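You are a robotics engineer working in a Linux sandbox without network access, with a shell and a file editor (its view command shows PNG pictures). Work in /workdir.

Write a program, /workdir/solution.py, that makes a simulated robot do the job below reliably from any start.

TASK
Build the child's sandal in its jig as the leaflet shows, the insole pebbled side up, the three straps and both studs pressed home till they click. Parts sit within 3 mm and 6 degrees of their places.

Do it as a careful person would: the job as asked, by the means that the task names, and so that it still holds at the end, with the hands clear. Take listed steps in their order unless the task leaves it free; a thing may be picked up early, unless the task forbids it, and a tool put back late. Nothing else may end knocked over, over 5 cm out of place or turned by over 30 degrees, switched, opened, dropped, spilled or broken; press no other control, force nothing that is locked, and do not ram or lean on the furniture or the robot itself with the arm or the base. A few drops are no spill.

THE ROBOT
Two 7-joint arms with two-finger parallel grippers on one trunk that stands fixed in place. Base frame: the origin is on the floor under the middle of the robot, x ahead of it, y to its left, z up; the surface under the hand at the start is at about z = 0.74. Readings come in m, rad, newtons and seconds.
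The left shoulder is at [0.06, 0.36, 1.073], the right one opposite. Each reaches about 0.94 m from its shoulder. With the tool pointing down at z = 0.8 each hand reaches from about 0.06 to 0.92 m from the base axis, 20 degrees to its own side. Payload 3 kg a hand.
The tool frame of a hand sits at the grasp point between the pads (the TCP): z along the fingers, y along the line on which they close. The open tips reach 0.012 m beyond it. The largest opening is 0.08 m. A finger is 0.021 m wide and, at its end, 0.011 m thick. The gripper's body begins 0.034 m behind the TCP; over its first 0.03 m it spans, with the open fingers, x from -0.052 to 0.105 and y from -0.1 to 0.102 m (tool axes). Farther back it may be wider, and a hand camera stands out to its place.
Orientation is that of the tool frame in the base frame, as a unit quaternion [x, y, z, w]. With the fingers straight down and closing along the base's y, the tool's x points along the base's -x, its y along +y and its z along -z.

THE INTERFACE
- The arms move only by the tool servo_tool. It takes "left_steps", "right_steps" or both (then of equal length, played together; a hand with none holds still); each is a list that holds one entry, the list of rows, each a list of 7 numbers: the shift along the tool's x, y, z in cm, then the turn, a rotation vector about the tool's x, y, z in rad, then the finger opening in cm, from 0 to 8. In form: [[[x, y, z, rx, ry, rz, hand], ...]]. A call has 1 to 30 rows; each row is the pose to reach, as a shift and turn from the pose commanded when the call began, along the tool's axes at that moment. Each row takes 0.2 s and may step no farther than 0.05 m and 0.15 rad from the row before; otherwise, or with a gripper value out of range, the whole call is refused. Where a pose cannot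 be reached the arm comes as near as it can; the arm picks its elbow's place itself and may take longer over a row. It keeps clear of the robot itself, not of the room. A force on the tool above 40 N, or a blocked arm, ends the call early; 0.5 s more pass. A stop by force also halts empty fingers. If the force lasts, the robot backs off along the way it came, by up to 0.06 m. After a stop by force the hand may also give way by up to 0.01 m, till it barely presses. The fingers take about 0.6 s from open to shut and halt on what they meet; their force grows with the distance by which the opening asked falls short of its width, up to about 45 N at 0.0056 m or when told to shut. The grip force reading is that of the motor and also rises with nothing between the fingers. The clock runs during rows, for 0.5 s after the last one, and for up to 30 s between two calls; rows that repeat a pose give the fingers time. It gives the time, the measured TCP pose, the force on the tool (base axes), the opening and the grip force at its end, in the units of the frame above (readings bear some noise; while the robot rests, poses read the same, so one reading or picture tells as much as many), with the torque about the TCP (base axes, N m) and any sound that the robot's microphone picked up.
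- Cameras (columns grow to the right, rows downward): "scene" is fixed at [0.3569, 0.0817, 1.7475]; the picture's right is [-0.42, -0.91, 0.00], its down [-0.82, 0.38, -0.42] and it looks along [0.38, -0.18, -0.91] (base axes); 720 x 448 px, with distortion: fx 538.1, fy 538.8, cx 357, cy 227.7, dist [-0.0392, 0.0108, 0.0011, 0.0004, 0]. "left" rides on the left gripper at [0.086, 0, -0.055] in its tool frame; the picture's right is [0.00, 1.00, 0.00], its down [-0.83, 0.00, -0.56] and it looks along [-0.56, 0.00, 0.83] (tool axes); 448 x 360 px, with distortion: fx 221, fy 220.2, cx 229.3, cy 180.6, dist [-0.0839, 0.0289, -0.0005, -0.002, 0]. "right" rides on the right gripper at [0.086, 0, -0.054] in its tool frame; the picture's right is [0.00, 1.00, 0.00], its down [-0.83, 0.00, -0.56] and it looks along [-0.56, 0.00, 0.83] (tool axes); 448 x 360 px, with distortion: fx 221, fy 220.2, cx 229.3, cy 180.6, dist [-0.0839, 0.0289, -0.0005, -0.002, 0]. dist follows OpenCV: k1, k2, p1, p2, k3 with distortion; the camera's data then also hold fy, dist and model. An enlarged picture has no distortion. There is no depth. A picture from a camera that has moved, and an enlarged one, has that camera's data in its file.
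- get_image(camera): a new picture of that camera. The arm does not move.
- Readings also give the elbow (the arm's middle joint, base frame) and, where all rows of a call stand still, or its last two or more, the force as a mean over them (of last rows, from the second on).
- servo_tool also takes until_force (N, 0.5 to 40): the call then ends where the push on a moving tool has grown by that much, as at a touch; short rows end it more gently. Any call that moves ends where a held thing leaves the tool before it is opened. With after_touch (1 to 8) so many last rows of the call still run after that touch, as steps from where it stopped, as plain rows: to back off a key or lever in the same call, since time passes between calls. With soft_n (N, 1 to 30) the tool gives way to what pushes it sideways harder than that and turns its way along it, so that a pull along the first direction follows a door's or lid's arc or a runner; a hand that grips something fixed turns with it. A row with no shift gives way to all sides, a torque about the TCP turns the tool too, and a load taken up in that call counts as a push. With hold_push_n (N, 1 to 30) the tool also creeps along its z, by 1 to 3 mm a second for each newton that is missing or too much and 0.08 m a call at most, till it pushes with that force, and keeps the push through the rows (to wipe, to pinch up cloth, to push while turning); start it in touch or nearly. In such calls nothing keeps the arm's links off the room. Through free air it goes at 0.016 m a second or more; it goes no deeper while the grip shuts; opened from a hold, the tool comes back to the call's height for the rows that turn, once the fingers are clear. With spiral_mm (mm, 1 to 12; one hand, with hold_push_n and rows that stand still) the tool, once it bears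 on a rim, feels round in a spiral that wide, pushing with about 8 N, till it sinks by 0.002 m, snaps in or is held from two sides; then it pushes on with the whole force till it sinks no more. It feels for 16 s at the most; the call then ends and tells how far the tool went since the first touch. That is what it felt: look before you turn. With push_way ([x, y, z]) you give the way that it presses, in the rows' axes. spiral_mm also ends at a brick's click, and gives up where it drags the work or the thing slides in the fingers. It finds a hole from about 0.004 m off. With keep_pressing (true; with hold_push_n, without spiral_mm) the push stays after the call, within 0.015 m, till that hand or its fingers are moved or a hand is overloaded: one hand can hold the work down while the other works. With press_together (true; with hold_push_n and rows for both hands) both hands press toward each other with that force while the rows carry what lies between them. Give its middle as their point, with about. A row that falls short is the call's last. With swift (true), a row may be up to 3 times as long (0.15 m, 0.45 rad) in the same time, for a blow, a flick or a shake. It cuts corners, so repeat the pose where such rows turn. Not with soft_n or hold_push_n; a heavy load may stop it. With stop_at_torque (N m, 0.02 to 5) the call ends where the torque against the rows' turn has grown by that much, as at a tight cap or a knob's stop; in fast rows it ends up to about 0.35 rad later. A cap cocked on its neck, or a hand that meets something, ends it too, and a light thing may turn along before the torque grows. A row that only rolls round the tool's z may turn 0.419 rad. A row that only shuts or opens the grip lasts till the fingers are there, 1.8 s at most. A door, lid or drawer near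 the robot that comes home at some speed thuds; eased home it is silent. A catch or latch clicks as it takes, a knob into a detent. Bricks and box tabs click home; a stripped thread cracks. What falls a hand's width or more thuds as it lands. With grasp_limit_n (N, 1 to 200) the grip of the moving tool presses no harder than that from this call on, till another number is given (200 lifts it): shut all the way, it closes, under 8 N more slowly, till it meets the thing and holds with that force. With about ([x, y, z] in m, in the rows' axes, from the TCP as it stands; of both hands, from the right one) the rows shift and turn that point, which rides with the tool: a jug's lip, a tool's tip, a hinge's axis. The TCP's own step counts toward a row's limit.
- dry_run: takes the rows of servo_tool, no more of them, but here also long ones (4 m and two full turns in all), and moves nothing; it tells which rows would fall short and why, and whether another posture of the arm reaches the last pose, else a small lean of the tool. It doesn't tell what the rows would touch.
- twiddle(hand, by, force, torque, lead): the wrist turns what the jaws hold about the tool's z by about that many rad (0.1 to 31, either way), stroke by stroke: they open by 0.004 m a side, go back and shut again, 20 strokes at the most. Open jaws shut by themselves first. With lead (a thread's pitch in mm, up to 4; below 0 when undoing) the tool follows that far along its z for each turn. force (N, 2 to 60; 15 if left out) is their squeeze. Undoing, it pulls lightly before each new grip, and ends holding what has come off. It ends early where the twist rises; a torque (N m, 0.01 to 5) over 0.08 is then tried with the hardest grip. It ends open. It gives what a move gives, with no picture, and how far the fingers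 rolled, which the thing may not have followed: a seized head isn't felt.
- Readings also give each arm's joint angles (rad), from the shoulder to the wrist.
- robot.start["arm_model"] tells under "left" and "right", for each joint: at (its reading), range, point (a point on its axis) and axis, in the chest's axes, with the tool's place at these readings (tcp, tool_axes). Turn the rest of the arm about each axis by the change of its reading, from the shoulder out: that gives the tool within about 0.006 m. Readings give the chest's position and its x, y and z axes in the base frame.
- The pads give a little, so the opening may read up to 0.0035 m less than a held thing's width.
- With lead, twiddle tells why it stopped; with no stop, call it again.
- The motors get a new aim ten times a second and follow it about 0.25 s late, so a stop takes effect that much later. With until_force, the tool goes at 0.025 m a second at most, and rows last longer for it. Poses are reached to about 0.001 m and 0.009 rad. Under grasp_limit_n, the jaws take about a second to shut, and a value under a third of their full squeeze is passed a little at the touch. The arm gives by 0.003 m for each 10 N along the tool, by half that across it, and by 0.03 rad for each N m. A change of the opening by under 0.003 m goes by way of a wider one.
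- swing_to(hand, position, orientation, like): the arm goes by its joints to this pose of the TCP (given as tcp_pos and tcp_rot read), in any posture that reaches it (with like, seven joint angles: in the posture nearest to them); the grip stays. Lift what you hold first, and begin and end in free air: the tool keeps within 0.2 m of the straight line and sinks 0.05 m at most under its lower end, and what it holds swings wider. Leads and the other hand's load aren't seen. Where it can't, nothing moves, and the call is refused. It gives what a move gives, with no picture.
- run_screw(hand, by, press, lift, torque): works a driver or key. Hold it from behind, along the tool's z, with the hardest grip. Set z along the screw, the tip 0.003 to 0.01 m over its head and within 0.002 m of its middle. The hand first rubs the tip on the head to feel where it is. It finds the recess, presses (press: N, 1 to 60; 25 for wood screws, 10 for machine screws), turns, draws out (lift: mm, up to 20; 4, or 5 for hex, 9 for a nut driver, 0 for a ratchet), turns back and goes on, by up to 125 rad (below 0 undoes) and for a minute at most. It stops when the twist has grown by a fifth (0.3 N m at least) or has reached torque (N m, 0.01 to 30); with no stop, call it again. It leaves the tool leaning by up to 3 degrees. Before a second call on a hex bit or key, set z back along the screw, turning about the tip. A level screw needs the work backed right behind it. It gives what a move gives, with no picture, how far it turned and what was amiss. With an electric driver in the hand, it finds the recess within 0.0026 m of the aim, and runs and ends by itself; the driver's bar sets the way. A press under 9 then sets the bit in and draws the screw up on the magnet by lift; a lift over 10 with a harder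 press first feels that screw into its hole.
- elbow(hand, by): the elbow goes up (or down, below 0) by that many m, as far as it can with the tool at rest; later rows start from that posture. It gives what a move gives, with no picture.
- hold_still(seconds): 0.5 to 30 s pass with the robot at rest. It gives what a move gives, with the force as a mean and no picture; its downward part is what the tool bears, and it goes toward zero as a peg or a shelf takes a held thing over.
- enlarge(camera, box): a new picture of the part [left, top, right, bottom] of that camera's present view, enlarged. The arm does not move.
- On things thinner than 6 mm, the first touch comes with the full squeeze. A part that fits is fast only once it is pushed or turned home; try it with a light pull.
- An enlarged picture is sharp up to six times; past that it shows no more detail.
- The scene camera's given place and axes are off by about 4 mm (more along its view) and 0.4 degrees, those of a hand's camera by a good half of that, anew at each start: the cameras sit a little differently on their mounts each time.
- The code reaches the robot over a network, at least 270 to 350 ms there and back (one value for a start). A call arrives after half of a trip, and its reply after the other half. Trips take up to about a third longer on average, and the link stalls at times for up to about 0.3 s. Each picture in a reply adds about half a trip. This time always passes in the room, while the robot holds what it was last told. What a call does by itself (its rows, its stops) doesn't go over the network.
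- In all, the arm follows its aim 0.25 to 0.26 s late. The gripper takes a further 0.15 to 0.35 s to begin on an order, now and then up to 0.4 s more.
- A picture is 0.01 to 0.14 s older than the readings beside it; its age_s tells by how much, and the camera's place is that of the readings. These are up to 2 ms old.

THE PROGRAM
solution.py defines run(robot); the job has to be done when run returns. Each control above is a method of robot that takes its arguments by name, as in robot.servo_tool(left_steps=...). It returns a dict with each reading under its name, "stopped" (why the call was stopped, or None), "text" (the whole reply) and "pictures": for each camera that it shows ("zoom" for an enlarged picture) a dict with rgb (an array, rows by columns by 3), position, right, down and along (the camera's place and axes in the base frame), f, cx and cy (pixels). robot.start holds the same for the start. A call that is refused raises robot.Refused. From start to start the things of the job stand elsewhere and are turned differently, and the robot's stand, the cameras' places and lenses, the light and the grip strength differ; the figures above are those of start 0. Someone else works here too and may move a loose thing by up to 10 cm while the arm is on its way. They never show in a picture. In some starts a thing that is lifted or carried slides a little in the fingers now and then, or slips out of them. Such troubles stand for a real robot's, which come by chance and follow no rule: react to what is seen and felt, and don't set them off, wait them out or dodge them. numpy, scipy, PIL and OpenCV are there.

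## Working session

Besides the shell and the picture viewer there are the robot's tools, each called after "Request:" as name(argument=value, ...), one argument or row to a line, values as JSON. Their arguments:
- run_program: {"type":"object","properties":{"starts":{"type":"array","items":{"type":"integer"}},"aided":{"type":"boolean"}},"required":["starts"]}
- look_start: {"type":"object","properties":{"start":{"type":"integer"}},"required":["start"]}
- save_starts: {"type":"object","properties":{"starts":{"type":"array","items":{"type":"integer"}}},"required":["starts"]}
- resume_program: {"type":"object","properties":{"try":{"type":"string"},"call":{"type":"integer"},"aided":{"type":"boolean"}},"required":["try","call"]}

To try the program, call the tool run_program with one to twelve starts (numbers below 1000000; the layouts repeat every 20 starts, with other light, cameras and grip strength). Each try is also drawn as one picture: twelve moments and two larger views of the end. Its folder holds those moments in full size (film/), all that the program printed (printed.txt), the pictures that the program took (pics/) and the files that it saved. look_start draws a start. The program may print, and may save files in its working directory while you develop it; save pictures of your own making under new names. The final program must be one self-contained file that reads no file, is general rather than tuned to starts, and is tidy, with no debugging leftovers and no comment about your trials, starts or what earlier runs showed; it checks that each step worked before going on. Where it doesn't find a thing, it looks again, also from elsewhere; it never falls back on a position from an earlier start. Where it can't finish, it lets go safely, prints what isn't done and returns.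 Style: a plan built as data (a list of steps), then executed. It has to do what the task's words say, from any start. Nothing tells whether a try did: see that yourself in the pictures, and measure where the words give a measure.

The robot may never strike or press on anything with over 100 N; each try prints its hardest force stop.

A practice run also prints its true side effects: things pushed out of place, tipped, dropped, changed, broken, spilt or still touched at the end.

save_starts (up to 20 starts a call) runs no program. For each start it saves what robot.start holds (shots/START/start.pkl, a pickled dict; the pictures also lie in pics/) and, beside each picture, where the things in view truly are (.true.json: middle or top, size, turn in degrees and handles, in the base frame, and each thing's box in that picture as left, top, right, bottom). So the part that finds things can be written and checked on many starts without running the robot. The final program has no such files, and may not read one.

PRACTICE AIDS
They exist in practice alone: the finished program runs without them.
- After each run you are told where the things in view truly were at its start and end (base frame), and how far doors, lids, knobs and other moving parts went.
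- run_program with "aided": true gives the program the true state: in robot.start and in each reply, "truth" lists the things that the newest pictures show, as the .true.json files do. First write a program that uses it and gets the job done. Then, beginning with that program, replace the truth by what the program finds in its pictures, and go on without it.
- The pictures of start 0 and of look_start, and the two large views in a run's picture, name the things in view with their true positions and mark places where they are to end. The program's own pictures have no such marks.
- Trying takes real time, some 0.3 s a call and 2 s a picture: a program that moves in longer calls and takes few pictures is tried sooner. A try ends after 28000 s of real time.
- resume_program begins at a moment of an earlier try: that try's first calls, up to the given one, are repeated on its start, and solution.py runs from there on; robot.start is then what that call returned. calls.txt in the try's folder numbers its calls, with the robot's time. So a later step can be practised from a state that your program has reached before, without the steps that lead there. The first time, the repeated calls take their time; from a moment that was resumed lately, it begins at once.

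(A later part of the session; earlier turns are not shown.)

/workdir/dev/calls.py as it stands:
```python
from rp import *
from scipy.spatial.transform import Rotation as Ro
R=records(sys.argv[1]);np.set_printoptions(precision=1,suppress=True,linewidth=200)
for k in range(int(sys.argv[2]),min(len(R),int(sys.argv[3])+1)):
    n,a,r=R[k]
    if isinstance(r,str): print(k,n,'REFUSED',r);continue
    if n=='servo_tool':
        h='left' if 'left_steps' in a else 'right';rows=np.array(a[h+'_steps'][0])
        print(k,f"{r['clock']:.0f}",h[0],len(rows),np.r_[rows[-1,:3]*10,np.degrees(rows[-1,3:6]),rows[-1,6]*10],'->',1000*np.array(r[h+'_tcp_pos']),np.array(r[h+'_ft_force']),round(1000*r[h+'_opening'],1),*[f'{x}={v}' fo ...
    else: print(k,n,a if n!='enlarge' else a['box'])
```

Request:
run_program(
  starts=[30,31,32,33,34,35,36,37,38,39,40],
  aided=true,
)

```text
start 30: the program ran to its end; ended at 916 s after 482 calls; force stops 0; side effects: none; picture: runs/027_start30/film.png
truly, at the start (base frame, m): sandal jig middle [0.665, 0.115, 0.751], turned -90.0 degrees; sandal sole middle [0.633, 0.285, 0.769], turned -96.0 degrees; heel ring middle [0.567, -0.187, 0.76], turned -91.0 degrees; heel core middle [0.558, -0.127, 0.76], turned -91.0 degrees; shank middle [0.647, -0.189, 0.76], turned -91.0 degrees; ball cushion middle [0.724, -0.186, 0.76], turned -91.0 degrees; sandal insole middle [0.645, 0.409, 0.762], turned -96.0 degrees; toe strap middle [0.874, -0.282, 0.766], turned -1.0 degrees; instep strap middle [0.854, -0.233, 0.774], turned 8.0 degrees; heel strap middle [0.636, -0.07, 0.766], turned -67.0 degrees; pink stud middle [0.636, -0.276, 0.746], turned -122.0 degrees; yellow stud middle [0.825, 0.062, 0.746], turned 90.0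 degrees; strap board middle [0.673, -0.1, 0.766], turned -91.0 degrees; sole board middle [0.639, 0.345, 0.749], turned -96.0 degrees; yellow duster middle [0.651, -0.474, 0.754]; green buffing cloth middle [0.815, -0.482, 0.762]
truly, at the end (base frame, m): sandal jig middle [0.665, 0.115, 0.751], turned -90.0 degrees; sandal sole middle [0.664, 0.114, 0.763], turned -90.0 degrees; sandal insole middle [0.664, 0.114, 0.772], turned -90.0 degrees; toe strap middle [0.718, 0.114, 0.788], turned -90.0 degrees; instep strap middle [0.678, 0.117, 0.796], turned 90.0 degrees; heel strap middle [0.585, 0.116, 0.791], turned -90.0 degrees; pink stud middle [0.718, 0.114, 0.814], turned 136.0 degrees; yellow stud middle [0.678, 0.117, 0.83], turned 140.0 degrees; yellow-banded insole pair middle [0.544, 0.72, 0.749], turned -177.0 degrees; yellow duster middle [0.651, -0.474, 0.754]; green-banded insole pair middle [0.638, 0.72, 0.749], turned 178.0 degrees; sole board middle [0.639, 0.345, 0.749], turned -96.0 degrees
pink stud: the fingers did not close on the pink stud; looking again.
The sandal is built.

start 31: the program ran to its end; ended at 885 s after 469 calls; force stops 0; side effects: none; picture: runs/027_start31/film.png
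truly, at the start (base frame, m): sandal jig middle [0.715, 0.065, 0.751], turned -90.0 degrees; sandal sole middle [0.686, 0.224, 0.769], turned 90.0 degrees; heel ring middle [0.61, -0.245, 0.76], turned -90.0 degrees; heel core middle [0.6, -0.185, 0.76], turned -90.0 degrees; shank middle [0.69, -0.245, 0.76], turned -90.0 degrees; ball cushion middle [0.767, -0.24, 0.76], turned -90.0 degrees; sandal insole middle [0.732, 0.35, 0.762], turned -93.0 degrees; toe strap middle [0.86, -0.339, 0.766], turned -31.0 degrees; instep strap middle [0.71, -0.141, 0.782], turned -68.0 degrees; heel strap middle [0.637, -0.065, 0.763], turned 146.0 degrees; pink stud middle [0.804, -0.05, 0.754], turned 136.0 degrees; yellow stud middle [0.725, -0.31, 0.746], turned 111.0 degrees; sole board middle [0.729, 0.285, 0.749], turned -93.0 degrees; strap board middle [0.715, -0.155, 0.766], turned -90.0 degrees; yellow duster middle [0.701, -0.524, 0.754]
truly, at the end (base frame, m): sandal jig middle [0.715, 0.065, 0.751], turned -90.0 degrees; sandal sole middle [0.714, 0.064, 0.763], turned -90.0 degrees; ball cushion middle [0.76, 0.064, 0.764], turned -90.0 degrees; sandal insole middle [0.714, 0.065, 0.772], turned -90.0 degrees; toe strap middle [0.768, 0.064, 0.788], turned 90.0 degrees; instep strap middle [0.728, 0.067, 0.796], turned -90.0 degrees; heel strap middle [0.635, 0.066, 0.791], turned -90.0 degrees; pink stud middle [0.768, 0.064, 0.814], turned -154.0 degrees; yellow stud middle [0.728, 0.067, 0.83], turned -157.0 degrees; yellow-banded insole pair middle [0.594, 0.67, 0.749], turned -177.0 degrees; yellow duster middle [0.701, -0.524, 0.754]; green-banded insole pair middle [0.688, 0.67, 0.749], turned 178.0 degrees
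The sandal is built.

start 32: the program ran to its end; ended at 845 s after 479 calls; force stops 0; side effects: none; picture: runs/027_start32/film.png
truly, at the start (base frame, m): sandal jig middle [0.615, -0.035, 0.751], turned -90.0 degrees; sandal sole middle [0.654, 0.123, 0.769], turned -92.0 degrees; heel ring middle [0.506, -0.342, 0.76], turned -90.0 degrees; heel core middle [0.496, -0.282, 0.76], turned -90.0 degrees; shank middle [0.586, -0.342, 0.76], turned -90.0 degrees; ball cushion middle [0.663, -0.338, 0.76], turned -90.0 degrees; sandal insole middle [0.657, 0.248, 0.762], turned -92.0 degrees; toe strap middle [0.651, -0.225, 0.774], turned -66.0 degrees; instep strap middle [0.733, -0.419, 0.774], turned -176.0 degrees; heel strap middle [0.502, -0.426, 0.752], turned 112.0 degrees; pink stud middle [0.58, -0.216, 0.754], turned 101.0 degrees; yellow stud middle [0.767, -0.323, 0.752], turned -175.0 degrees; sole board middle [0.655, 0.184, 0.749], turned -92.0 degrees; strap board middle [0.611, -0.252, 0.766], turned -90.0 degrees; yellow duster middle [0.601, -0.624, 0.754]
truly, at the end (base frame, m): sandal jig middle [0.615, -0.035, 0.751], turned -90.0 degrees; sandal sole middle [0.614, -0.036, 0.763], turned -90.0 degrees; sandal insole middle [0.615, -0.035, 0.772], turned -90.0 degrees; toe strap middle [0.668, -0.036, 0.788], turned -90.0 degrees; instep strap middle [0.628, -0.034, 0.796], turned -90.0 degrees; heel strap middle [0.535, -0.034, 0.791], turned -90.0 degrees; pink stud middle [0.668, -0.036, 0.814], turned 19.0 degrees; yellow stud middle [0.628, -0.034, 0.83], turned 171.0 degrees; yellow-banded insole pair middle [0.494, 0.57, 0.749], turned -177.0 degrees; green-banded insole pair middle [0.588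, 0.57, 0.749], turned 178.0 degrees; yellow duster middle [0.601, -0.624, 0.754]; sample box right inner wall middle [0.589, 0.753, 0.741], turned to 0.0 degrees (shut 90.0, open 0.0); orange-banded insole pair middle [0.682, 0.57, 0.749], turned -178.0 degrees; sample box right front ear middle [0.498, 0.847, 0.741], turned to -0.0 degrees (shut 90.0, open 0.0); sample box right wall top middle [0.589, 0.792, 0.741], turned to 0.0 degrees (shut 90.0, open 0.0); sample box right outer wall middle [0.589, 0.832, 0.741], turned to -0.0 degrees (shut 90.0, open 0.0)
truly, parts that move: sample box right inner wall turns from 90 (shut) to 0 (open) degrees: 0 at the start, 0 to 0 on the way, 0 at the end; sample box right front ear turns from 90 (shut) to 0 (open) degrees: -0 at the start, -0 to -0 on the way, -0 at the end; sample box right wall top turns from 90 (shut) to 0 (open) degrees: 0 at the start, 0 to 0 on the way, 0 at the end; sample box right outer wall turns from 90 (shut) to 0 (open) degrees: -0 at the start, -0 to -0 on the way, -0 at the end
pink stud: the right hand was stopped (stopped (right hand): the held thing left the tool; the commanded pose is now the measured one); looking again.
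The sandal is built.

start 33: the program ran to its end; ended at 828 s after 443 calls; force stops 0; side effects: none; picture: runs/027_start33/film.png
truly, at the start (base frame, m): sandal jig middle [0.615, 0.065, 0.751], turned -90.0 degrees; sandal sole middle [0.681, 0.236, 0.77], turned -87.0 degrees; heel ring middle [0.51, -0.245, 0.76], turned -90.0 degrees; heel core middle [0.5, -0.185, 0.76], turned -90.0 degrees; shank middle [0.59, -0.245, 0.76], turned -90.0 degrees; ball cushion middle [0.667, -0.24, 0.76], turned -90.0 degrees; sandal insole middle [0.628, 0.349, 0.762], turned -92.0 degrees; toe strap middle [0.879, -0.256, 0.766], turned 4.0 degrees; instep strap middle [0.74, -0.185, 0.779], turned 148.0 degrees; heel strap middle [0.658, -0.335, 0.752], turned 83.0 degrees; pink stud middle [0.598, -0.186, 0.754], turned -130.0 degrees; yellow stud middle [0.656, -0.174, 0.754], turned -21.0 degrees; strap board middle [0.615, -0.155, 0.766], turned -90.0 degrees; sole board middle [0.626, 0.285, 0.749], turned -92.0 degrees; yellow duster middle [0.601, -0.524, 0.754]; sandal leaflet middle [0.925, 0.016, 0.873], turned -88.0 degrees
truly, at the end (base frame, m): sandal jig middle [0.615, 0.065, 0.751], turned -90.0 degrees; sandal sole middle [0.614, 0.064, 0.763], turned -90.0 degrees; sandal insole middle [0.615, 0.064, 0.772], turned -90.0 degrees; toe strap middle [0.668, 0.065, 0.788], turned 90.0 degrees; instep strap middle [0.628, 0.067, 0.796], turned 90.0 degrees; heel strap middle [0.535, 0.065, 0.791], turned -90.0 degrees; pink stud middle [0.668, 0.065, 0.814], turned 158.0 degrees; yellow stud middle [0.628, 0.067, 0.83], turned 43.0 degrees; yellow-banded insole pair middle [0.494, 0.67, 0.749], turned -177.0 degrees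; yellow duster middle [0.601, -0.524, 0.754]; green-banded insole pair middle [0.588, 0.67, 0.749], turned 178.0 degrees; orange-banded insole pair middle [0.682, 0.67, 0.749], turned -178.0 degrees; sole board middle [0.626, 0.285, 0.749], turned -92.0 degrees; sample box right inner wall middle [0.589, 0.853, 0.741], turned to 0.0 degrees (shut 90.0, open 0.0)
truly, parts that move: sample box right inner wall turns from 90 (shut) to 0 (open) degrees: 0 at the start, 0 to 0 on the way, 0 at the end
The sandal is built.

start 34: the program ran to its end; ended at 819 s after 446 calls; force stops 0; side effects: none; picture: runs/027_start34/film.png
truly, at the start (base frame, m): sandal jig middle [0.615, 0.015, 0.751], turned -90.0 degrees; sandal sole middle [0.552, 0.171, 0.766], turned 103.0 degrees; heel ring middle [0.51, -0.295, 0.76], turned -90.0 degrees; heel core middle [0.5, -0.235, 0.76], turned -90.0 degrees; shank middle [0.59, -0.295, 0.76], turned -90.0 degrees; ball cushion middle [0.667, -0.29, 0.76], turned -90.0 degrees; sandal insole middle [0.629, 0.3, 0.762], turned -86.0 degrees; toe strap middle [0.591, -0.087, 0.774], turned 9.0 degrees; instep strap middle [0.793, -0.36, 0.774], turned 154.0 degrees; heel strap middle [0.489, -0.103, 0.757], turned 148.0 degrees; pink stud middle [0.613, -0.21, 0.754], turned 157.0 degrees; yellow stud middle [0.552, -0.355, 0.746], turned -69.0 degrees; sole board middle [0.634, 0.236, 0.749], turned -86.0 degrees; strap board middle [0.615, -0.205, 0.766], turned -90.0 degrees
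truly, at the end (base frame, m): sandal jig middle [0.615, 0.015, 0.751], turned -90.0 degrees; sandal sole middle [0.614, 0.015, 0.763], turned -90.0 degrees; ball cushion middle [0.661, 0.016, 0.764], turned -89.0 degrees; sandal insole middle [0.615, 0.016, 0.772], turned -90.0 degrees; toe strap middle [0.668, 0.015, 0.788], turned -90.0 degrees; instep strap middle [0.628, 0.018, 0.796], turned 90.0 degrees; heel strap middle [0.535, 0.016, 0.791], turned -89.0 degrees; pink stud middle [0.668, 0.015, 0.814], turned 156.0 degrees; yellow stud middle [0.628, 0.018, 0.83], turned 11.0 degrees; yellow-banded insole pair middle [0.494, 0.619, 0.749], turned -177.0 degrees; yellow duster middle [0.6, -0.574, 0.754]; green-banded insole pair middle [0.588, 0.62, 0.749], turned 178.0 degrees; orange-banded insole pair middle [0.682, 0.619, 0.749], turned -178.0 degrees; sample label middle [0.783, 0.604, 0.815], turned -90.0 degrees
The sandal is built.

start 35: the program ran to its end; ended at 800 s after 438 calls; force stops 0; side effects: none; picture: runs/027_start35/film.png
truly, at the start (base frame, m): sandal jig middle [0.665, 0.015, 0.751], turned -90.0 degrees; sandal sole middle [0.645, 0.182, 0.769], turned -86.0 degrees; heel ring middle [0.574, -0.287, 0.76], turned -91.0 degrees; heel core middle [0.565, -0.227, 0.76], turned -91.0 degrees; shank middle [0.654, -0.288, 0.76], turned -91.0 degrees; ball cushion middle [0.731, -0.284, 0.76], turned -91.0 degrees; sandal insole middle [0.635, 0.307, 0.762], turned -86.0 degrees; toe strap middle [0.852, -0.223, 0.77], turned -177.0 degrees; instep strap middle [0.596, -0.378, 0.774], turned 140.0 degrees; heel strap middle [0.874, -0.293, 0.752], turned -119.0 degrees; pink stud middle [0.714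, -0.223, 0.754], turned 35.0 degrees; yellow stud middle [0.641, -0.138, 0.754], turned 84.0 degrees; sole board middle [0.64, 0.243, 0.749], turned -86.0 degrees; strap board middle [0.68, -0.198, 0.766], turned -91.0 degrees
truly, at the end (base frame, m): sandal jig middle [0.665, 0.015, 0.751], turned -90.0 degrees; sandal sole middle [0.665, 0.014, 0.763], turned -90.0 degrees; ball cushion middle [0.711, 0.014, 0.764], turned -91.0 degrees; sandal insole middle [0.664, 0.014, 0.772], turned -91.0 degrees; toe strap middle [0.719, 0.014, 0.788], turned -90.0 degrees; instep strap middle [0.679, 0.017, 0.796], turned 90.0 degrees; heel strap middle [0.586, 0.016, 0.791], turned -90.0 degrees; pink stud middle [0.719, 0.014, 0.814], turned -37.0 degrees; yellow stud middle [0.679, 0.017, 0.83], turned -48.0 degrees; yellow duster middle [0.651, -0.574, 0.754]; green-banded insole pair middle [0.638, 0.62, 0.749], turned 178.0 degrees; orange-banded insole pair middle [0.732, 0.62, 0.749], turned -178.0 degrees; sample box right inner wall middle [0.639, 0.803, 0.741], turned to 0.0 degrees (shut 90.0, open 0.0)
truly, parts that move: sample box right inner wall turns from 90 (shut) to 0 (open) degrees: 0 at the start, 0 to 0 on the way, 0 at the end
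The sandal is built.

start 36: the program ran to its end; ended at 818 s after 456 calls; force stops 0; side effects: none; picture: runs/027_start36/film.png
truly, at the start (base frame, m): sandal jig middle [0.715, 0.065, 0.751], turned -90.0 degrees; sandal sole middle [0.721, 0.234, 0.769], turned -88.0 degrees; heel ring middle [0.61, -0.245, 0.76], turned -90.0 degrees; heel core middle [0.6, -0.185, 0.76], turned -90.0 degrees; shank middle [0.69, -0.245, 0.76], turned -90.0 degrees; ball cushion middle [0.767, -0.24, 0.76], turned -90.0 degrees; sandal insole middle [0.716, 0.359, 0.762], turned -88.0 degrees; toe strap middle [0.587, -0.101, 0.774], turned 119.0 degrees; instep strap middle [0.742, -0.054, 0.782], turned -150.0 degrees; heel strap middle [0.67, -0.187, 0.76], turned -72.0 degrees; pink stud middle [0.9, -0.226, 0.746], turned 134.0 degrees; yellow stud middle [0.86, -0.302, 0.746], turned -137.0 degrees; sole board middle [0.718, 0.294, 0.749], turned -88.0 degrees; strap board middle [0.715, -0.155, 0.766], turned -90.0 degrees; yellow duster middle [0.7, -0.524, 0.754]
truly, at the end (base frame, m): sandal jig middle [0.715, 0.065, 0.751], turned -90.0 degrees; sandal sole middle [0.714, 0.064, 0.763], turned -90.0 degrees; ball cushion middle [0.761, 0.063, 0.764], turned -91.0 degrees; sandal insole middle [0.714, 0.064, 0.772], turned -90.0 degrees; toe strap middle [0.768, 0.064, 0.788], turned 90.0 degrees; instep strap middle [0.728, 0.067, 0.796], turned -90.0 degrees; heel strap middle [0.635, 0.065, 0.791], turned -89.0 degrees; pink stud middle [0.768, 0.064, 0.814], turned 147.0 degrees; yellow stud middle [0.728, 0.067, 0.83], turned -119.0 degrees; yellow-banded insole pair middle [0.594, 0.669, 0.749], turned -177.0 degrees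; yellow duster middle [0.7, -0.524, 0.754]; green-banded insole pair middle [0.688, 0.67, 0.749], turned 178.0 degrees
The sandal is built.

start 37: the program ran to its end; ended at 765 s after 435 calls; force stops 0; side effects: none; picture: runs/027_start37/film.png
truly, at the start (base frame, m): sandal jig middle [0.715, 0.015, 0.751], turned -90.0 degrees; sandal sole middle [0.739, 0.177, 0.769], turned -86.0 degrees; heel ring middle [0.604, -0.295, 0.76], turned -89.0 degrees; heel core middle [0.593, -0.235, 0.76], turned -89.0 degrees; shank middle [0.684, -0.293, 0.76], turned -89.0 degrees; ball cushion middle [0.761, -0.286, 0.76], turned -89.0 degrees; sandal insole middle [0.73, 0.302, 0.762], turned -86.0 degrees; toe strap middle [0.93, -0.244, 0.766], turned 29.0 degrees; instep strap middle [0.73, -0.093, 0.782], turned 11.0 degrees; heel strap middle [0.627, -0.154, 0.779], turned -89.0 degrees; pink stud middle [0.778, -0.137, 0.754], turned -77.0 degrees; yellow stud middle [0.88, -0.339, 0.746], turned 2.0 degrees; strap board middle [0.707, -0.203, 0.766], turned -89.0 degrees; sole board middle [0.735, 0.238, 0.749], turned -86.0 degrees
truly, at the end (base frame, m): sandal jig middle [0.715, 0.015, 0.751], turned -90.0 degrees; sandal sole middle [0.714, 0.014, 0.763], turned -90.0 degrees; ball cushion middle [0.76, 0.015, 0.764], turned -90.0 degrees; sandal insole middle [0.715, 0.014, 0.772], turned -89.0 degrees; toe strap middle [0.768, 0.015, 0.788], turned 90.0 degrees; instep strap middle [0.728, 0.017, 0.796], turned 91.0 degrees; heel strap middle [0.635, 0.015, 0.791], turned -90.0 degrees; pink stud middle [0.768, 0.015, 0.814], turned -51.0 degrees; yellow stud middle [0.728, 0.017, 0.83], turned 14.0 degrees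; yellow-banded insole pair middle [0.594, 0.62, 0.749], turned -177.0 degrees; green-banded insole pair middle [0.688, 0.62, 0.749], turned 178.0 degrees; yellow duster middle [0.701, -0.574, 0.754]
The sandal is built.

start 38: the program ran to its end; ended at 939 s after 513 calls; force stops 0; side effects: none; picture: runs/027_start38/film.png
truly, at the start (base frame, m): sandal jig middle [0.765, -0.035, 0.751], turned -90.0 degrees; sandal sole middle [0.75, 0.117, 0.769], turned -90.0 degrees; heel ring middle [0.658, -0.34, 0.76], turned -93.0 degrees; heel core middle [0.651, -0.279, 0.76], turned -93.0 degrees; shank middle [0.738, -0.344, 0.76], turned -93.0 degrees; ball cushion middle [0.815, -0.342, 0.76], turned -93.0 degrees; sandal insole middle [0.751, 0.242, 0.762], turned -90.0 degrees; toe strap middle [0.865, -0.194, 0.774], turned -98.0 degrees; instep strap middle [0.78, -0.241, 0.782], turned 160.0 degrees; heel strap middle [0.768, -0.154, 0.763], turned 92.0 degrees; pink stud middle [0.85, -0.42, 0.746], turned -114.0 degrees; yellow stud middle [0.748, -0.391, 0.746], turned 143.0 degrees; strap board middle [0.767, -0.255, 0.766], turned -93.0 degrees; sole board middle [0.75, 0.178, 0.749], turned -90.0 degrees
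truly, at the end (base frame, m): sandal jig middle [0.765, -0.035, 0.751], turned -90.0 degrees; sandal sole middle [0.764, -0.035, 0.763], turned -90.0 degrees; sandal insole middle [0.765, -0.035, 0.772], turned -90.0 degrees; toe strap middle [0.818, -0.035, 0.788], turned -90.0 degrees; instep strap middle [0.778, -0.033, 0.796], turned 90.0 degrees; heel strap middle [0.685, -0.034, 0.791], turned -91.0 degrees; pink stud middle [0.818, -0.035, 0.814], turned -58.0 degrees; yellow stud middle [0.778, -0.033, 0.83], turned -163.0 degrees; yellow-banded insole pair middle [0.644, 0.569, 0.749], turned -177.0 degrees; green-banded insole pair middle [0.738, 0.57, 0.749], turned 178.0 degrees
The sandal is built.

start 39: the program ran to its end; ended at 878 s after 488 calls; force stops 0; side effects: none; picture: runs/027_start39/film.png
truly, at the start (base frame, m): sandal jig middle [0.665, 0.015, 0.751], turned -90.0 degrees; sandal sole middle [0.657, 0.171, 0.769], turned 106.0 degrees; heel ring middle [0.56, -0.295, 0.76], turned -90.0 degrees; heel core middle [0.55, -0.235, 0.76], turned -90.0 degrees; shank middle [0.64, -0.295, 0.76], turned -90.0 degrees; ball cushion middle [0.717, -0.29, 0.76], turned -90.0 degrees; sandal insole middle [0.688, 0.301, 0.762], turned -90.0 degrees; toe strap middle [0.781, -0.186, 0.774], turned 56.0 degrees; instep strap middle [0.672, -0.371, 0.774], turned -100.0 degrees; heel strap middle [0.54, -0.12, 0.771], turned 41.0 degrees; pink stud middle [0.508, -0.206, 0.751], turned 90.0 degrees; yellow stud middle [0.759, -0.067, 0.751], turned -20.0 degrees; strap board middle [0.665, -0.205, 0.766], turned -90.0 degrees; sole board middle [0.688, 0.236, 0.749], turned -90.0 degrees
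truly, at the end (base frame, m): sandal jig middle [0.665, 0.015, 0.751], turned -90.0 degrees; sandal sole middle [0.664, 0.014, 0.763], turned -90.0 degrees; ball cushion middle [0.71, 0.012, 0.764], turned -90.0 degrees; sandal insole middle [0.663, 0.014, 0.772], turned -90.0 degrees; toe strap middle [0.718, 0.013, 0.788], turned 90.0 degrees; instep strap middle [0.678, 0.016, 0.796], turned -90.0 degrees; heel strap middle [0.585, 0.016, 0.791], turned -90.0 degrees; pink stud middle [0.718, 0.013, 0.814], turned -84.0 degrees; yellow stud middle [0.678, 0.016, 0.83], turned 136.0 degrees; yellow-banded insole pair middle [0.544, 0.619, 0.749], turned -177.0 degrees; yellow duster middle [0.65, -0.574, 0.754]; green-banded insole pair middle [0.638, 0.62, 0.749], turned 178.0 degrees; orange-banded insole pair middle [0.732, 0.619, 0.749], turned -178.0 degrees
The sandal is built.

start 40: the program ran to its end; ended at 896 s after 460 calls; force stops 0; side effects: none; picture: runs/027_start40/film.png
truly, at the start (base frame, m): sandal jig middle [0.765, 0.015, 0.751], turned -90.0 degrees; sandal sole middle [0.703, 0.195, 0.769], turned -76.0 degrees; heel ring middle [0.66, -0.295, 0.76], turned -90.0 degrees; heel core middle [0.65, -0.235, 0.76], turned -90.0 degrees; shank middle [0.74, -0.295, 0.76], turned -90.0 degrees; ball cushion middle [0.817, -0.29, 0.76], turned -90.0 degrees; sandal insole middle [0.761, 0.314, 0.762], turned -85.0 degrees; toe strap middle [0.692, -0.181, 0.774], turned -99.0 degrees; instep strap middle [0.883, -0.276, 0.782], turned 115.0 degrees; heel strap middle [0.637, -0.368, 0.752], turned -105.0 degrees; pink stud middle [0.937, -0.291, 0.746], turned -13.0 degrees; yellow stud middle [0.74,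 -0.135, 0.754], turned 86.0 degrees; strap board middle [0.765, -0.205, 0.766], turned -90.0 degrees; sole board middle [0.766, 0.25, 0.749], turned -85.0 degrees; yellow duster middle [0.75, -0.574, 0.754]
truly, at the end (base frame, m): sandal jig middle [0.765, 0.015, 0.751], turned -90.0 degrees; sandal sole middle [0.764, 0.015, 0.763], turned -90.0 degrees; heel core middle [0.695, 0.015, 0.764], turned -57.0 degrees; shank middle [0.748, 0.019, 0.764], turned -90.0 degrees; ball cushion middle [0.81, 0.014, 0.764], turned -90.0 degrees; sandal insole middle [0.764, 0.015, 0.772], turned -89.0 degrees; toe strap middle [0.818, 0.015, 0.788], turned -90.0 degrees; instep strap middle [0.778, 0.017, 0.796], turned 90.0 degrees; heel strap middle [0.685, 0.016, 0.791], turned -90.0 degrees; pink stud middle [0.818, 0.015, 0.814], turned -20.0 degrees; yellow stud middle [0.778, 0.017, 0.83], turned 134.0 degrees; yellow-banded insole pair middle [0.644, 0.619, 0.749], turned -177.0 degrees; green-banded insole pair middle [0.738, 0.62, 0.749], turned 178.0 degrees; yellow duster middle [0.75, -0.574, 0.754]
The sandal is built.
```

```bash
cd /workdir; for s in 30 31 32 33 34 35 36 37 38 39 40; do echo "== $s: snaps $(grep -c SOUND runs/027_start$s/dev.txt) press $(grep PRESS runs/027_start$s/dev.txt | awk '{print $4}' | tr '\n' ' ') stage $(grep -c 'stage\|PASS' runs/027_start$s/dev.txt) false $(grep -c 'measure.*False' runs/027_start$s/dev.txt) $(grep END runs/027_start$s/dev.txt)"; grep -E "SOUND" runs/027_start$s/dev.txt | grep -v snap | cut -c1-150; done; grep -E "pink|PRINT" runs/027_start30/dev.txt | cut -c1-190
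```

```text
== 30: snaps 5 press  stage 0 false 2 [482 916s] END real 1042.40 cpu 96.50
== 31: snaps 5 press core  stage 0 false 0 [469 885s] END real 1050.24 cpu 80.03
== 32: snaps 5 press  stage 0 false 2 [479 845s] END real 982.96 cpu 83.13
== 33: snaps 5 press  stage 0 false 0 [443 828s] END real 982.72 cpu 99.54
== 34: snaps 5 press  stage 0 false 0 [446 819s] END real 968.94 cpu 99.00
== 35: snaps 5 press  stage 0 false 0 [438 799s] END real 952.28 cpu 86.04
== 36: snaps 5 press  stage 0 false 0 [456 818s] END real 992.37 cpu 81.37
== 37: snaps 5 press  stage 0 false 0 [435 765s] END real 889.62 cpu 70.58
== 38: snaps 5 press cushion insole  stage 1 false 0 [513 939s] END real 1070.50 cpu 85.47
== 39: snaps 7 press yellow  stage 1 false 0 [488 877s] END real 1045.80 cpu 107.59
[450 804s] SOUND heard: pop
== 40: snaps 5 press  stage 0 false 1 [460 896s] END real 1031.84 cpu 110.25
[53 98s] sight pink stud [('(635.9,-276.5,747.9) y-0.8 t0.0', 0.72)] 0.40
[369 685s] measure pink stud True (636.0,-275.8,747.0) y-9.5 t0.4 [0.79, 0.77] 0.71
[369 685s] plan pink stud right final w19 tilt 5/5 1.30
[376 702s] PRINT pink stud: the fingers did not close on the pink stud; looking again.
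[388 729s] measure pink stud False (636.0,-275.8,747.0) y-9.5 t0.4 [-1, -1] 1.79
[392 742s] measure pink stud False (636.0,-275.8,747.0) y-9.5 t0.4 [-1, -1] 1.24
[396 750s] sight pink stud [('(683.4,-297.0,747.0) y22.6 t0.0', 0.78)] 0.49
[400 756s] measure pink stud True (683.3,-296.4,746.7) y17.7 t0.5 [0.8, 0.76] 0.74
[404 764s] plan pink stud right final w19 tilt 9/10 0.80
[411 785s] picked pink stud 18.10
[436 831s] measure pink stud True (718.5,113.7,814.6) y-52.2 t0.0 [0.83, 0.87] 1.09
[436 831s] offset pink stud [0.7,0.] [0.,-0.,0.7] base (718.5,113.7,784.7) y0.5 t0.0
[436 831s] DONE pink stud
[481 912s] check pink stud [0.9359471949542157, 0.9120654290292988] (np.float64(0.9734059593218009), np.float64(0.006096767242596791))
[481 912s] PRINT The sandal is built.
```

View /workdir/runs/027_start40/film.png

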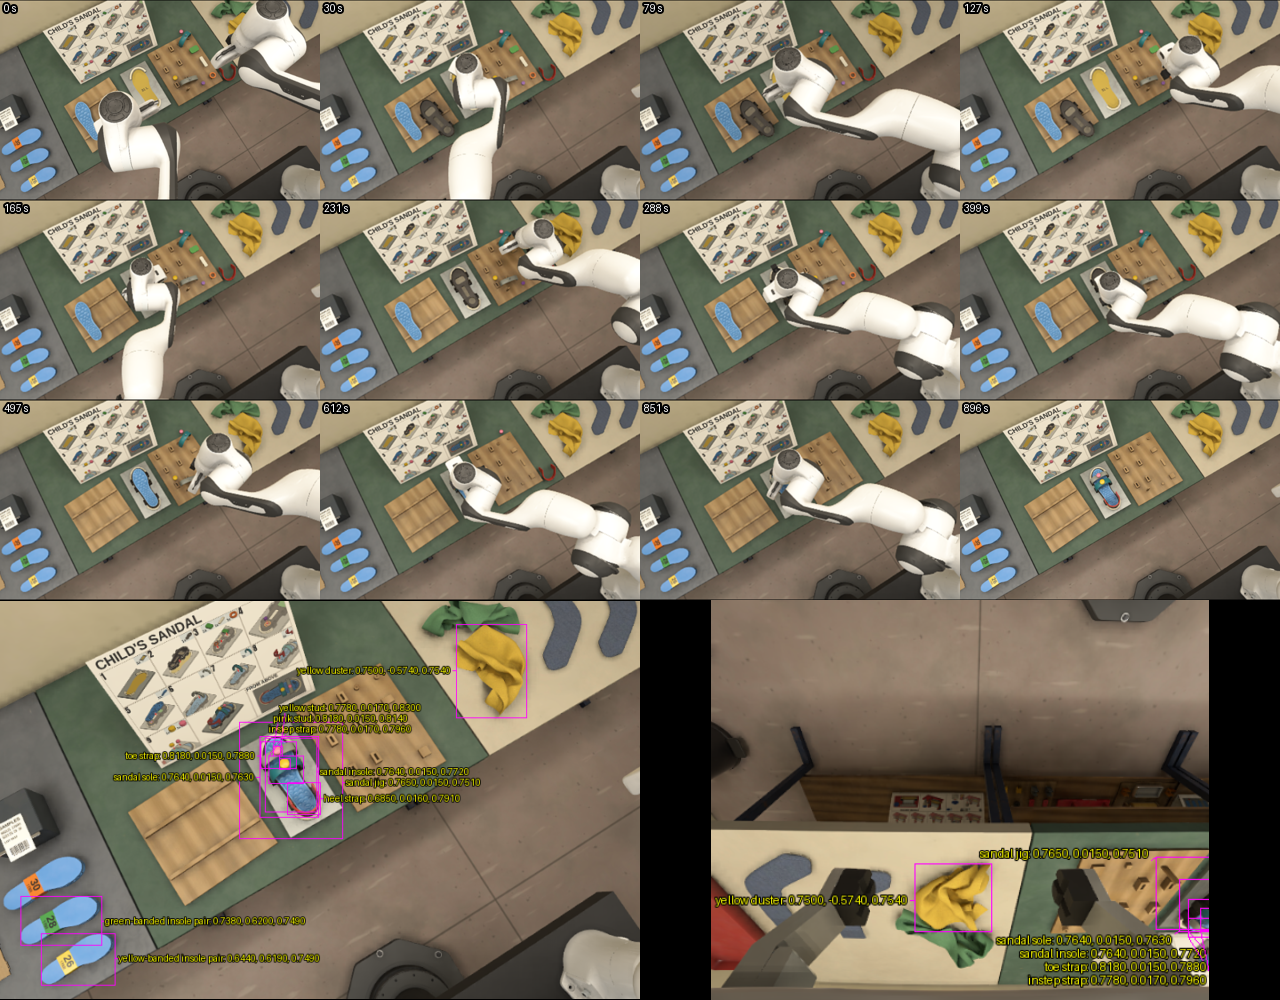

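```bash
cd /workdir; awk '/plan yellow/{f=1} f' runs/027_start39/dev.txt | cut -c1-200 | head -70; cd dev; python3 calls.py 027_start30 368 377 | cut -c1-220; cat v1.py
```

```text
[400 688s] plan yellow stud right stage (525.0,204.8,750.9) y-90.0 t90.0 gap4.0 slack0.0 w22 tilt 9/5 12.17
[407 715s] picked yellow stud 20.70
[412 725s] hold 0.86 0.86 0.41
[412 725s] load shift [0.1,0.3,0.3] rot [0.,0.,-0.] open 20.70
[414 729s] hold 0.89 0.89 0.28
[414 729s] load shift [0.,0.,-0.] rot [-0.,0.,-0.] open 20.70
[416 733s] felt 3.50 at [0.2,-0.1,1.5] [0.,-0.1,1.]
[425 746s] measure yellow stud True (523.9,207.5,751.3) y-89.3 t86.2 [0.71, 0.67] 1.09
[429 753s] measure sole True (664.2,13.6,762.5) y-0.4 t0.1 [0.7, 0.73] 1.02
[429 753s] plan yellow stud left final w22 tilt 31/55 12.12
[437 784s] picked yellow stud 21.20
[442 793s] hold 0.77 0.77 0.39
[442 793s] load shift [-0.4,0.2,-0.3] rot [0.,0.,-0.] open 21.20
[444 795s] hold 0.75 0.75 0.37
[444 795s] load shift [-0.,-0.,-0.] rot [0.,0.,-0.] open 21.20
[445 797s] mouth 8.50 9.13 [0.,0.] [0.1,-0.2] [-0.7,0.5,-0.8] [20.,0.,-20.]
[446 799s] mouth 6.30 6.53 [-0.1,0.] [0.3,-0.4] [-0.1,1.,0.3] [30.,-10.,-40.]
[447 800s] mouth 4.10 4.03 [-0.1,0.1] [0.1,-0.3] [0.,0.7,0.5] [-10.,20.,0.]
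[448 801s] mouth 1.90 2.03 [-0.1,0.2] [-0.2,-0.4] [0.1,0.3,0.3] [-10.,-30.,0.]
[449 803s] SOUND heard: snap
[449 803s] push 2.92 [-0.6,0.1,5.] [-10.,-40.,0.] 1
[450 804s] SOUND heard: pop
[450 804s] push 2.92 [-1.2,0.5,5.6] [20.,-60.,30.] 1
[451 805s] push 2.82 [-0.4,-1.3,8.3] [-60.,10.,-10.] 1
[452 806s] push 2.82 [0.5,-0.9,9.6] [-10.,-10.,20.] 1
[461 822s] measure yellow stud True (678.3,15.4,832.1) y-136.3 t0.3 [0.88, 0.91] 0.85
[461 822s] offset yellow stud [2.4,0.3] [0.,-0.4,2.4] base (678.3,15.8,792.7) y-0.2 t0.0
[465 830s] measure sole True (664.0,13.1,762.5) y-0.3 t0.4 [0.7, 0.72] 1.04
[465 830s] PRESS yellow stud
[469 844s] SOUND heard: snap
[469 844s] felt 3.50 at [-0.4,0.5,0.6] [0.4,0.1,0.2]
[470 846s] push 7.25 [-1.3,0.9,4.] [30.,10.,20.] 1
[471 847s] push 7.25 [-2.7,1.5,7.1] [0.,40.,10.] 1
[472 849s] push 7.15 [-3.7,2.1,9.] [20.,50.,20.] 1
[473 850s] push 7.15 [-1.6,1.2,10.3] [0.,40.,-10.] 1
[479 859s] measure yellow stud True (677.9,15.7,830.9) y-137.5 t0.6 [0.82, 0.83] 0.95
[479 859s] offset yellow stud [1.2,0.6] [-0.,0.3,1.1] base (677.9,15.4,792.7) y-0.4 t0.0
[479 859s] DONE yellow stud
[483 866s] measure sole True (664.2,13.0,762.2) y-0.3 t0.3 [0.69, 0.72] 1.12
[487 872s] check sole [0.6765417126428016, 0.711244106043625] (np.float64(0.8050030416809927), np.float64(0.1748563822252963))
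[487 872s] check insole [0.8510456052052112, 0.7705265277068748] (np.float64(0.8774517233973355), np.float64(0.624287982303995))
[487 872s] check toe strap [0.760240676043965, 0.8736504574852493] (np.float64(0.5970526320423765), np.float64(0.05250050324827904))
[487 872s] check instep strap [0.7560807551461058, 0.6898732425336058] (np.float64(0.5565705784811691), np.float64(0.19410590038264944))
[487 872s] check heel strap [0.7393966728811832, 0.7190199127422607] (np.float64(0.8012472848150844), np.float64(0.04449553297356954))
[487 872s] check pink stud [0.8535951720741086, 0.8920695096949962] (np.float64(0.6953611384983123), np.float64(0.0030450981046165476))
[487 872s] check yellow stud [0.9193673034951828, 0.8397475162099658] (np.float64(0.9181093787147859), np.float64(0.5658886012844317))
[487 872s] PRINT The sandal is built.
[488 877s] END real 1045.80 cpu 107.59
368 swing_to {'hand': 'right', 'position': [0.6357939310958494, -0.2920918649009891, 0.8485478598982227], 'orientation': [-0.7071067811865475, 0.7071067811865477, 4.3297802811774664e-17, 4.329780281177467e-17], 'like': [
369 enlarge [190, 145, 266, 206]
370 swing_to {'hand': 'right', 'position': [0.6356783456619456, -0.27542495082371105, 0.8376840132524411], 'orientation': [0.9201914104732966, -0.3894005852949583, -0.03700913934702983, -0.015661285640107905], 'like': [0
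371 692 r 2 [ 0.  0.  0.  0. -0.  0. 27.] -> [ 635.4 -276.   837.7] [-0.8  0.3  0.1] 27.3 
372 enlarge [185, 123, 271, 192]
373 696 r 15 [ 5.8  0.  72.1  0.  -0.   0.  27. ] -> [ 635.  -275.9  765.4] [-0.4 -0.3 -0.5] 27.3 until_force=8 
374 699 r 8 [ 1.  0. 12.  0. -0.  0. 27.] -> [ 635.1 -275.7  753.2] [0.3 1.  1.1] 27.3 until_force=5 
375 700 r 2 [ 0.  0.  0.  0. -0.  0.  0.] -> [ 635.1 -275.8  753.3] [ 0.2 -0.1 -0.1] 0.0 grasp_limit_n=40 
376 702 r 2 [ 0.  0.  0.  0. -0.  0. 27.] -> [ 635.1 -275.8  753.3] [-0.7  0.6 -0.2] 27.0 
377 705 r 4 [ -6.8   0.  -84.1   0.   -0.    0.   27. ] -> [ 636.2 -275.1  836.1] [ 0.2 -1.  -0.1] 27.0 
from load import *
from rp import *
V,c=views(sys.argv[1]);ks=list(map(int,sys.argv[2:]))
mont([draw(V[k],[]) for k in ks],'../pics/m.png',min(4,len(ks)),.9)
```

```bash
cd /workdir; cat runs/0*_start*/dev.txt | grep SOUND | sed 's/.*SOUND//' | sort | uniq -c; grep -H "pop" runs/0*_start*/dev.txt | cut -c1-120; cd dev; python3 v1.py 027_start30 367 369 372
```

```text
      1  heard: pop
    235  heard: snap
      9  heard: thud
      4  heard: thud, thud
      2  heard: thud, thud, thud
      1  heard: thud, thud, thud, thud
runs/026_start29/dev.txt:    self.fit(self.done.pop(name), covered=name in LONG_PARTS)
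runs/027_start39/dev.txt:[450 804s] SOUND heard: pop
no balance list index out of range
```

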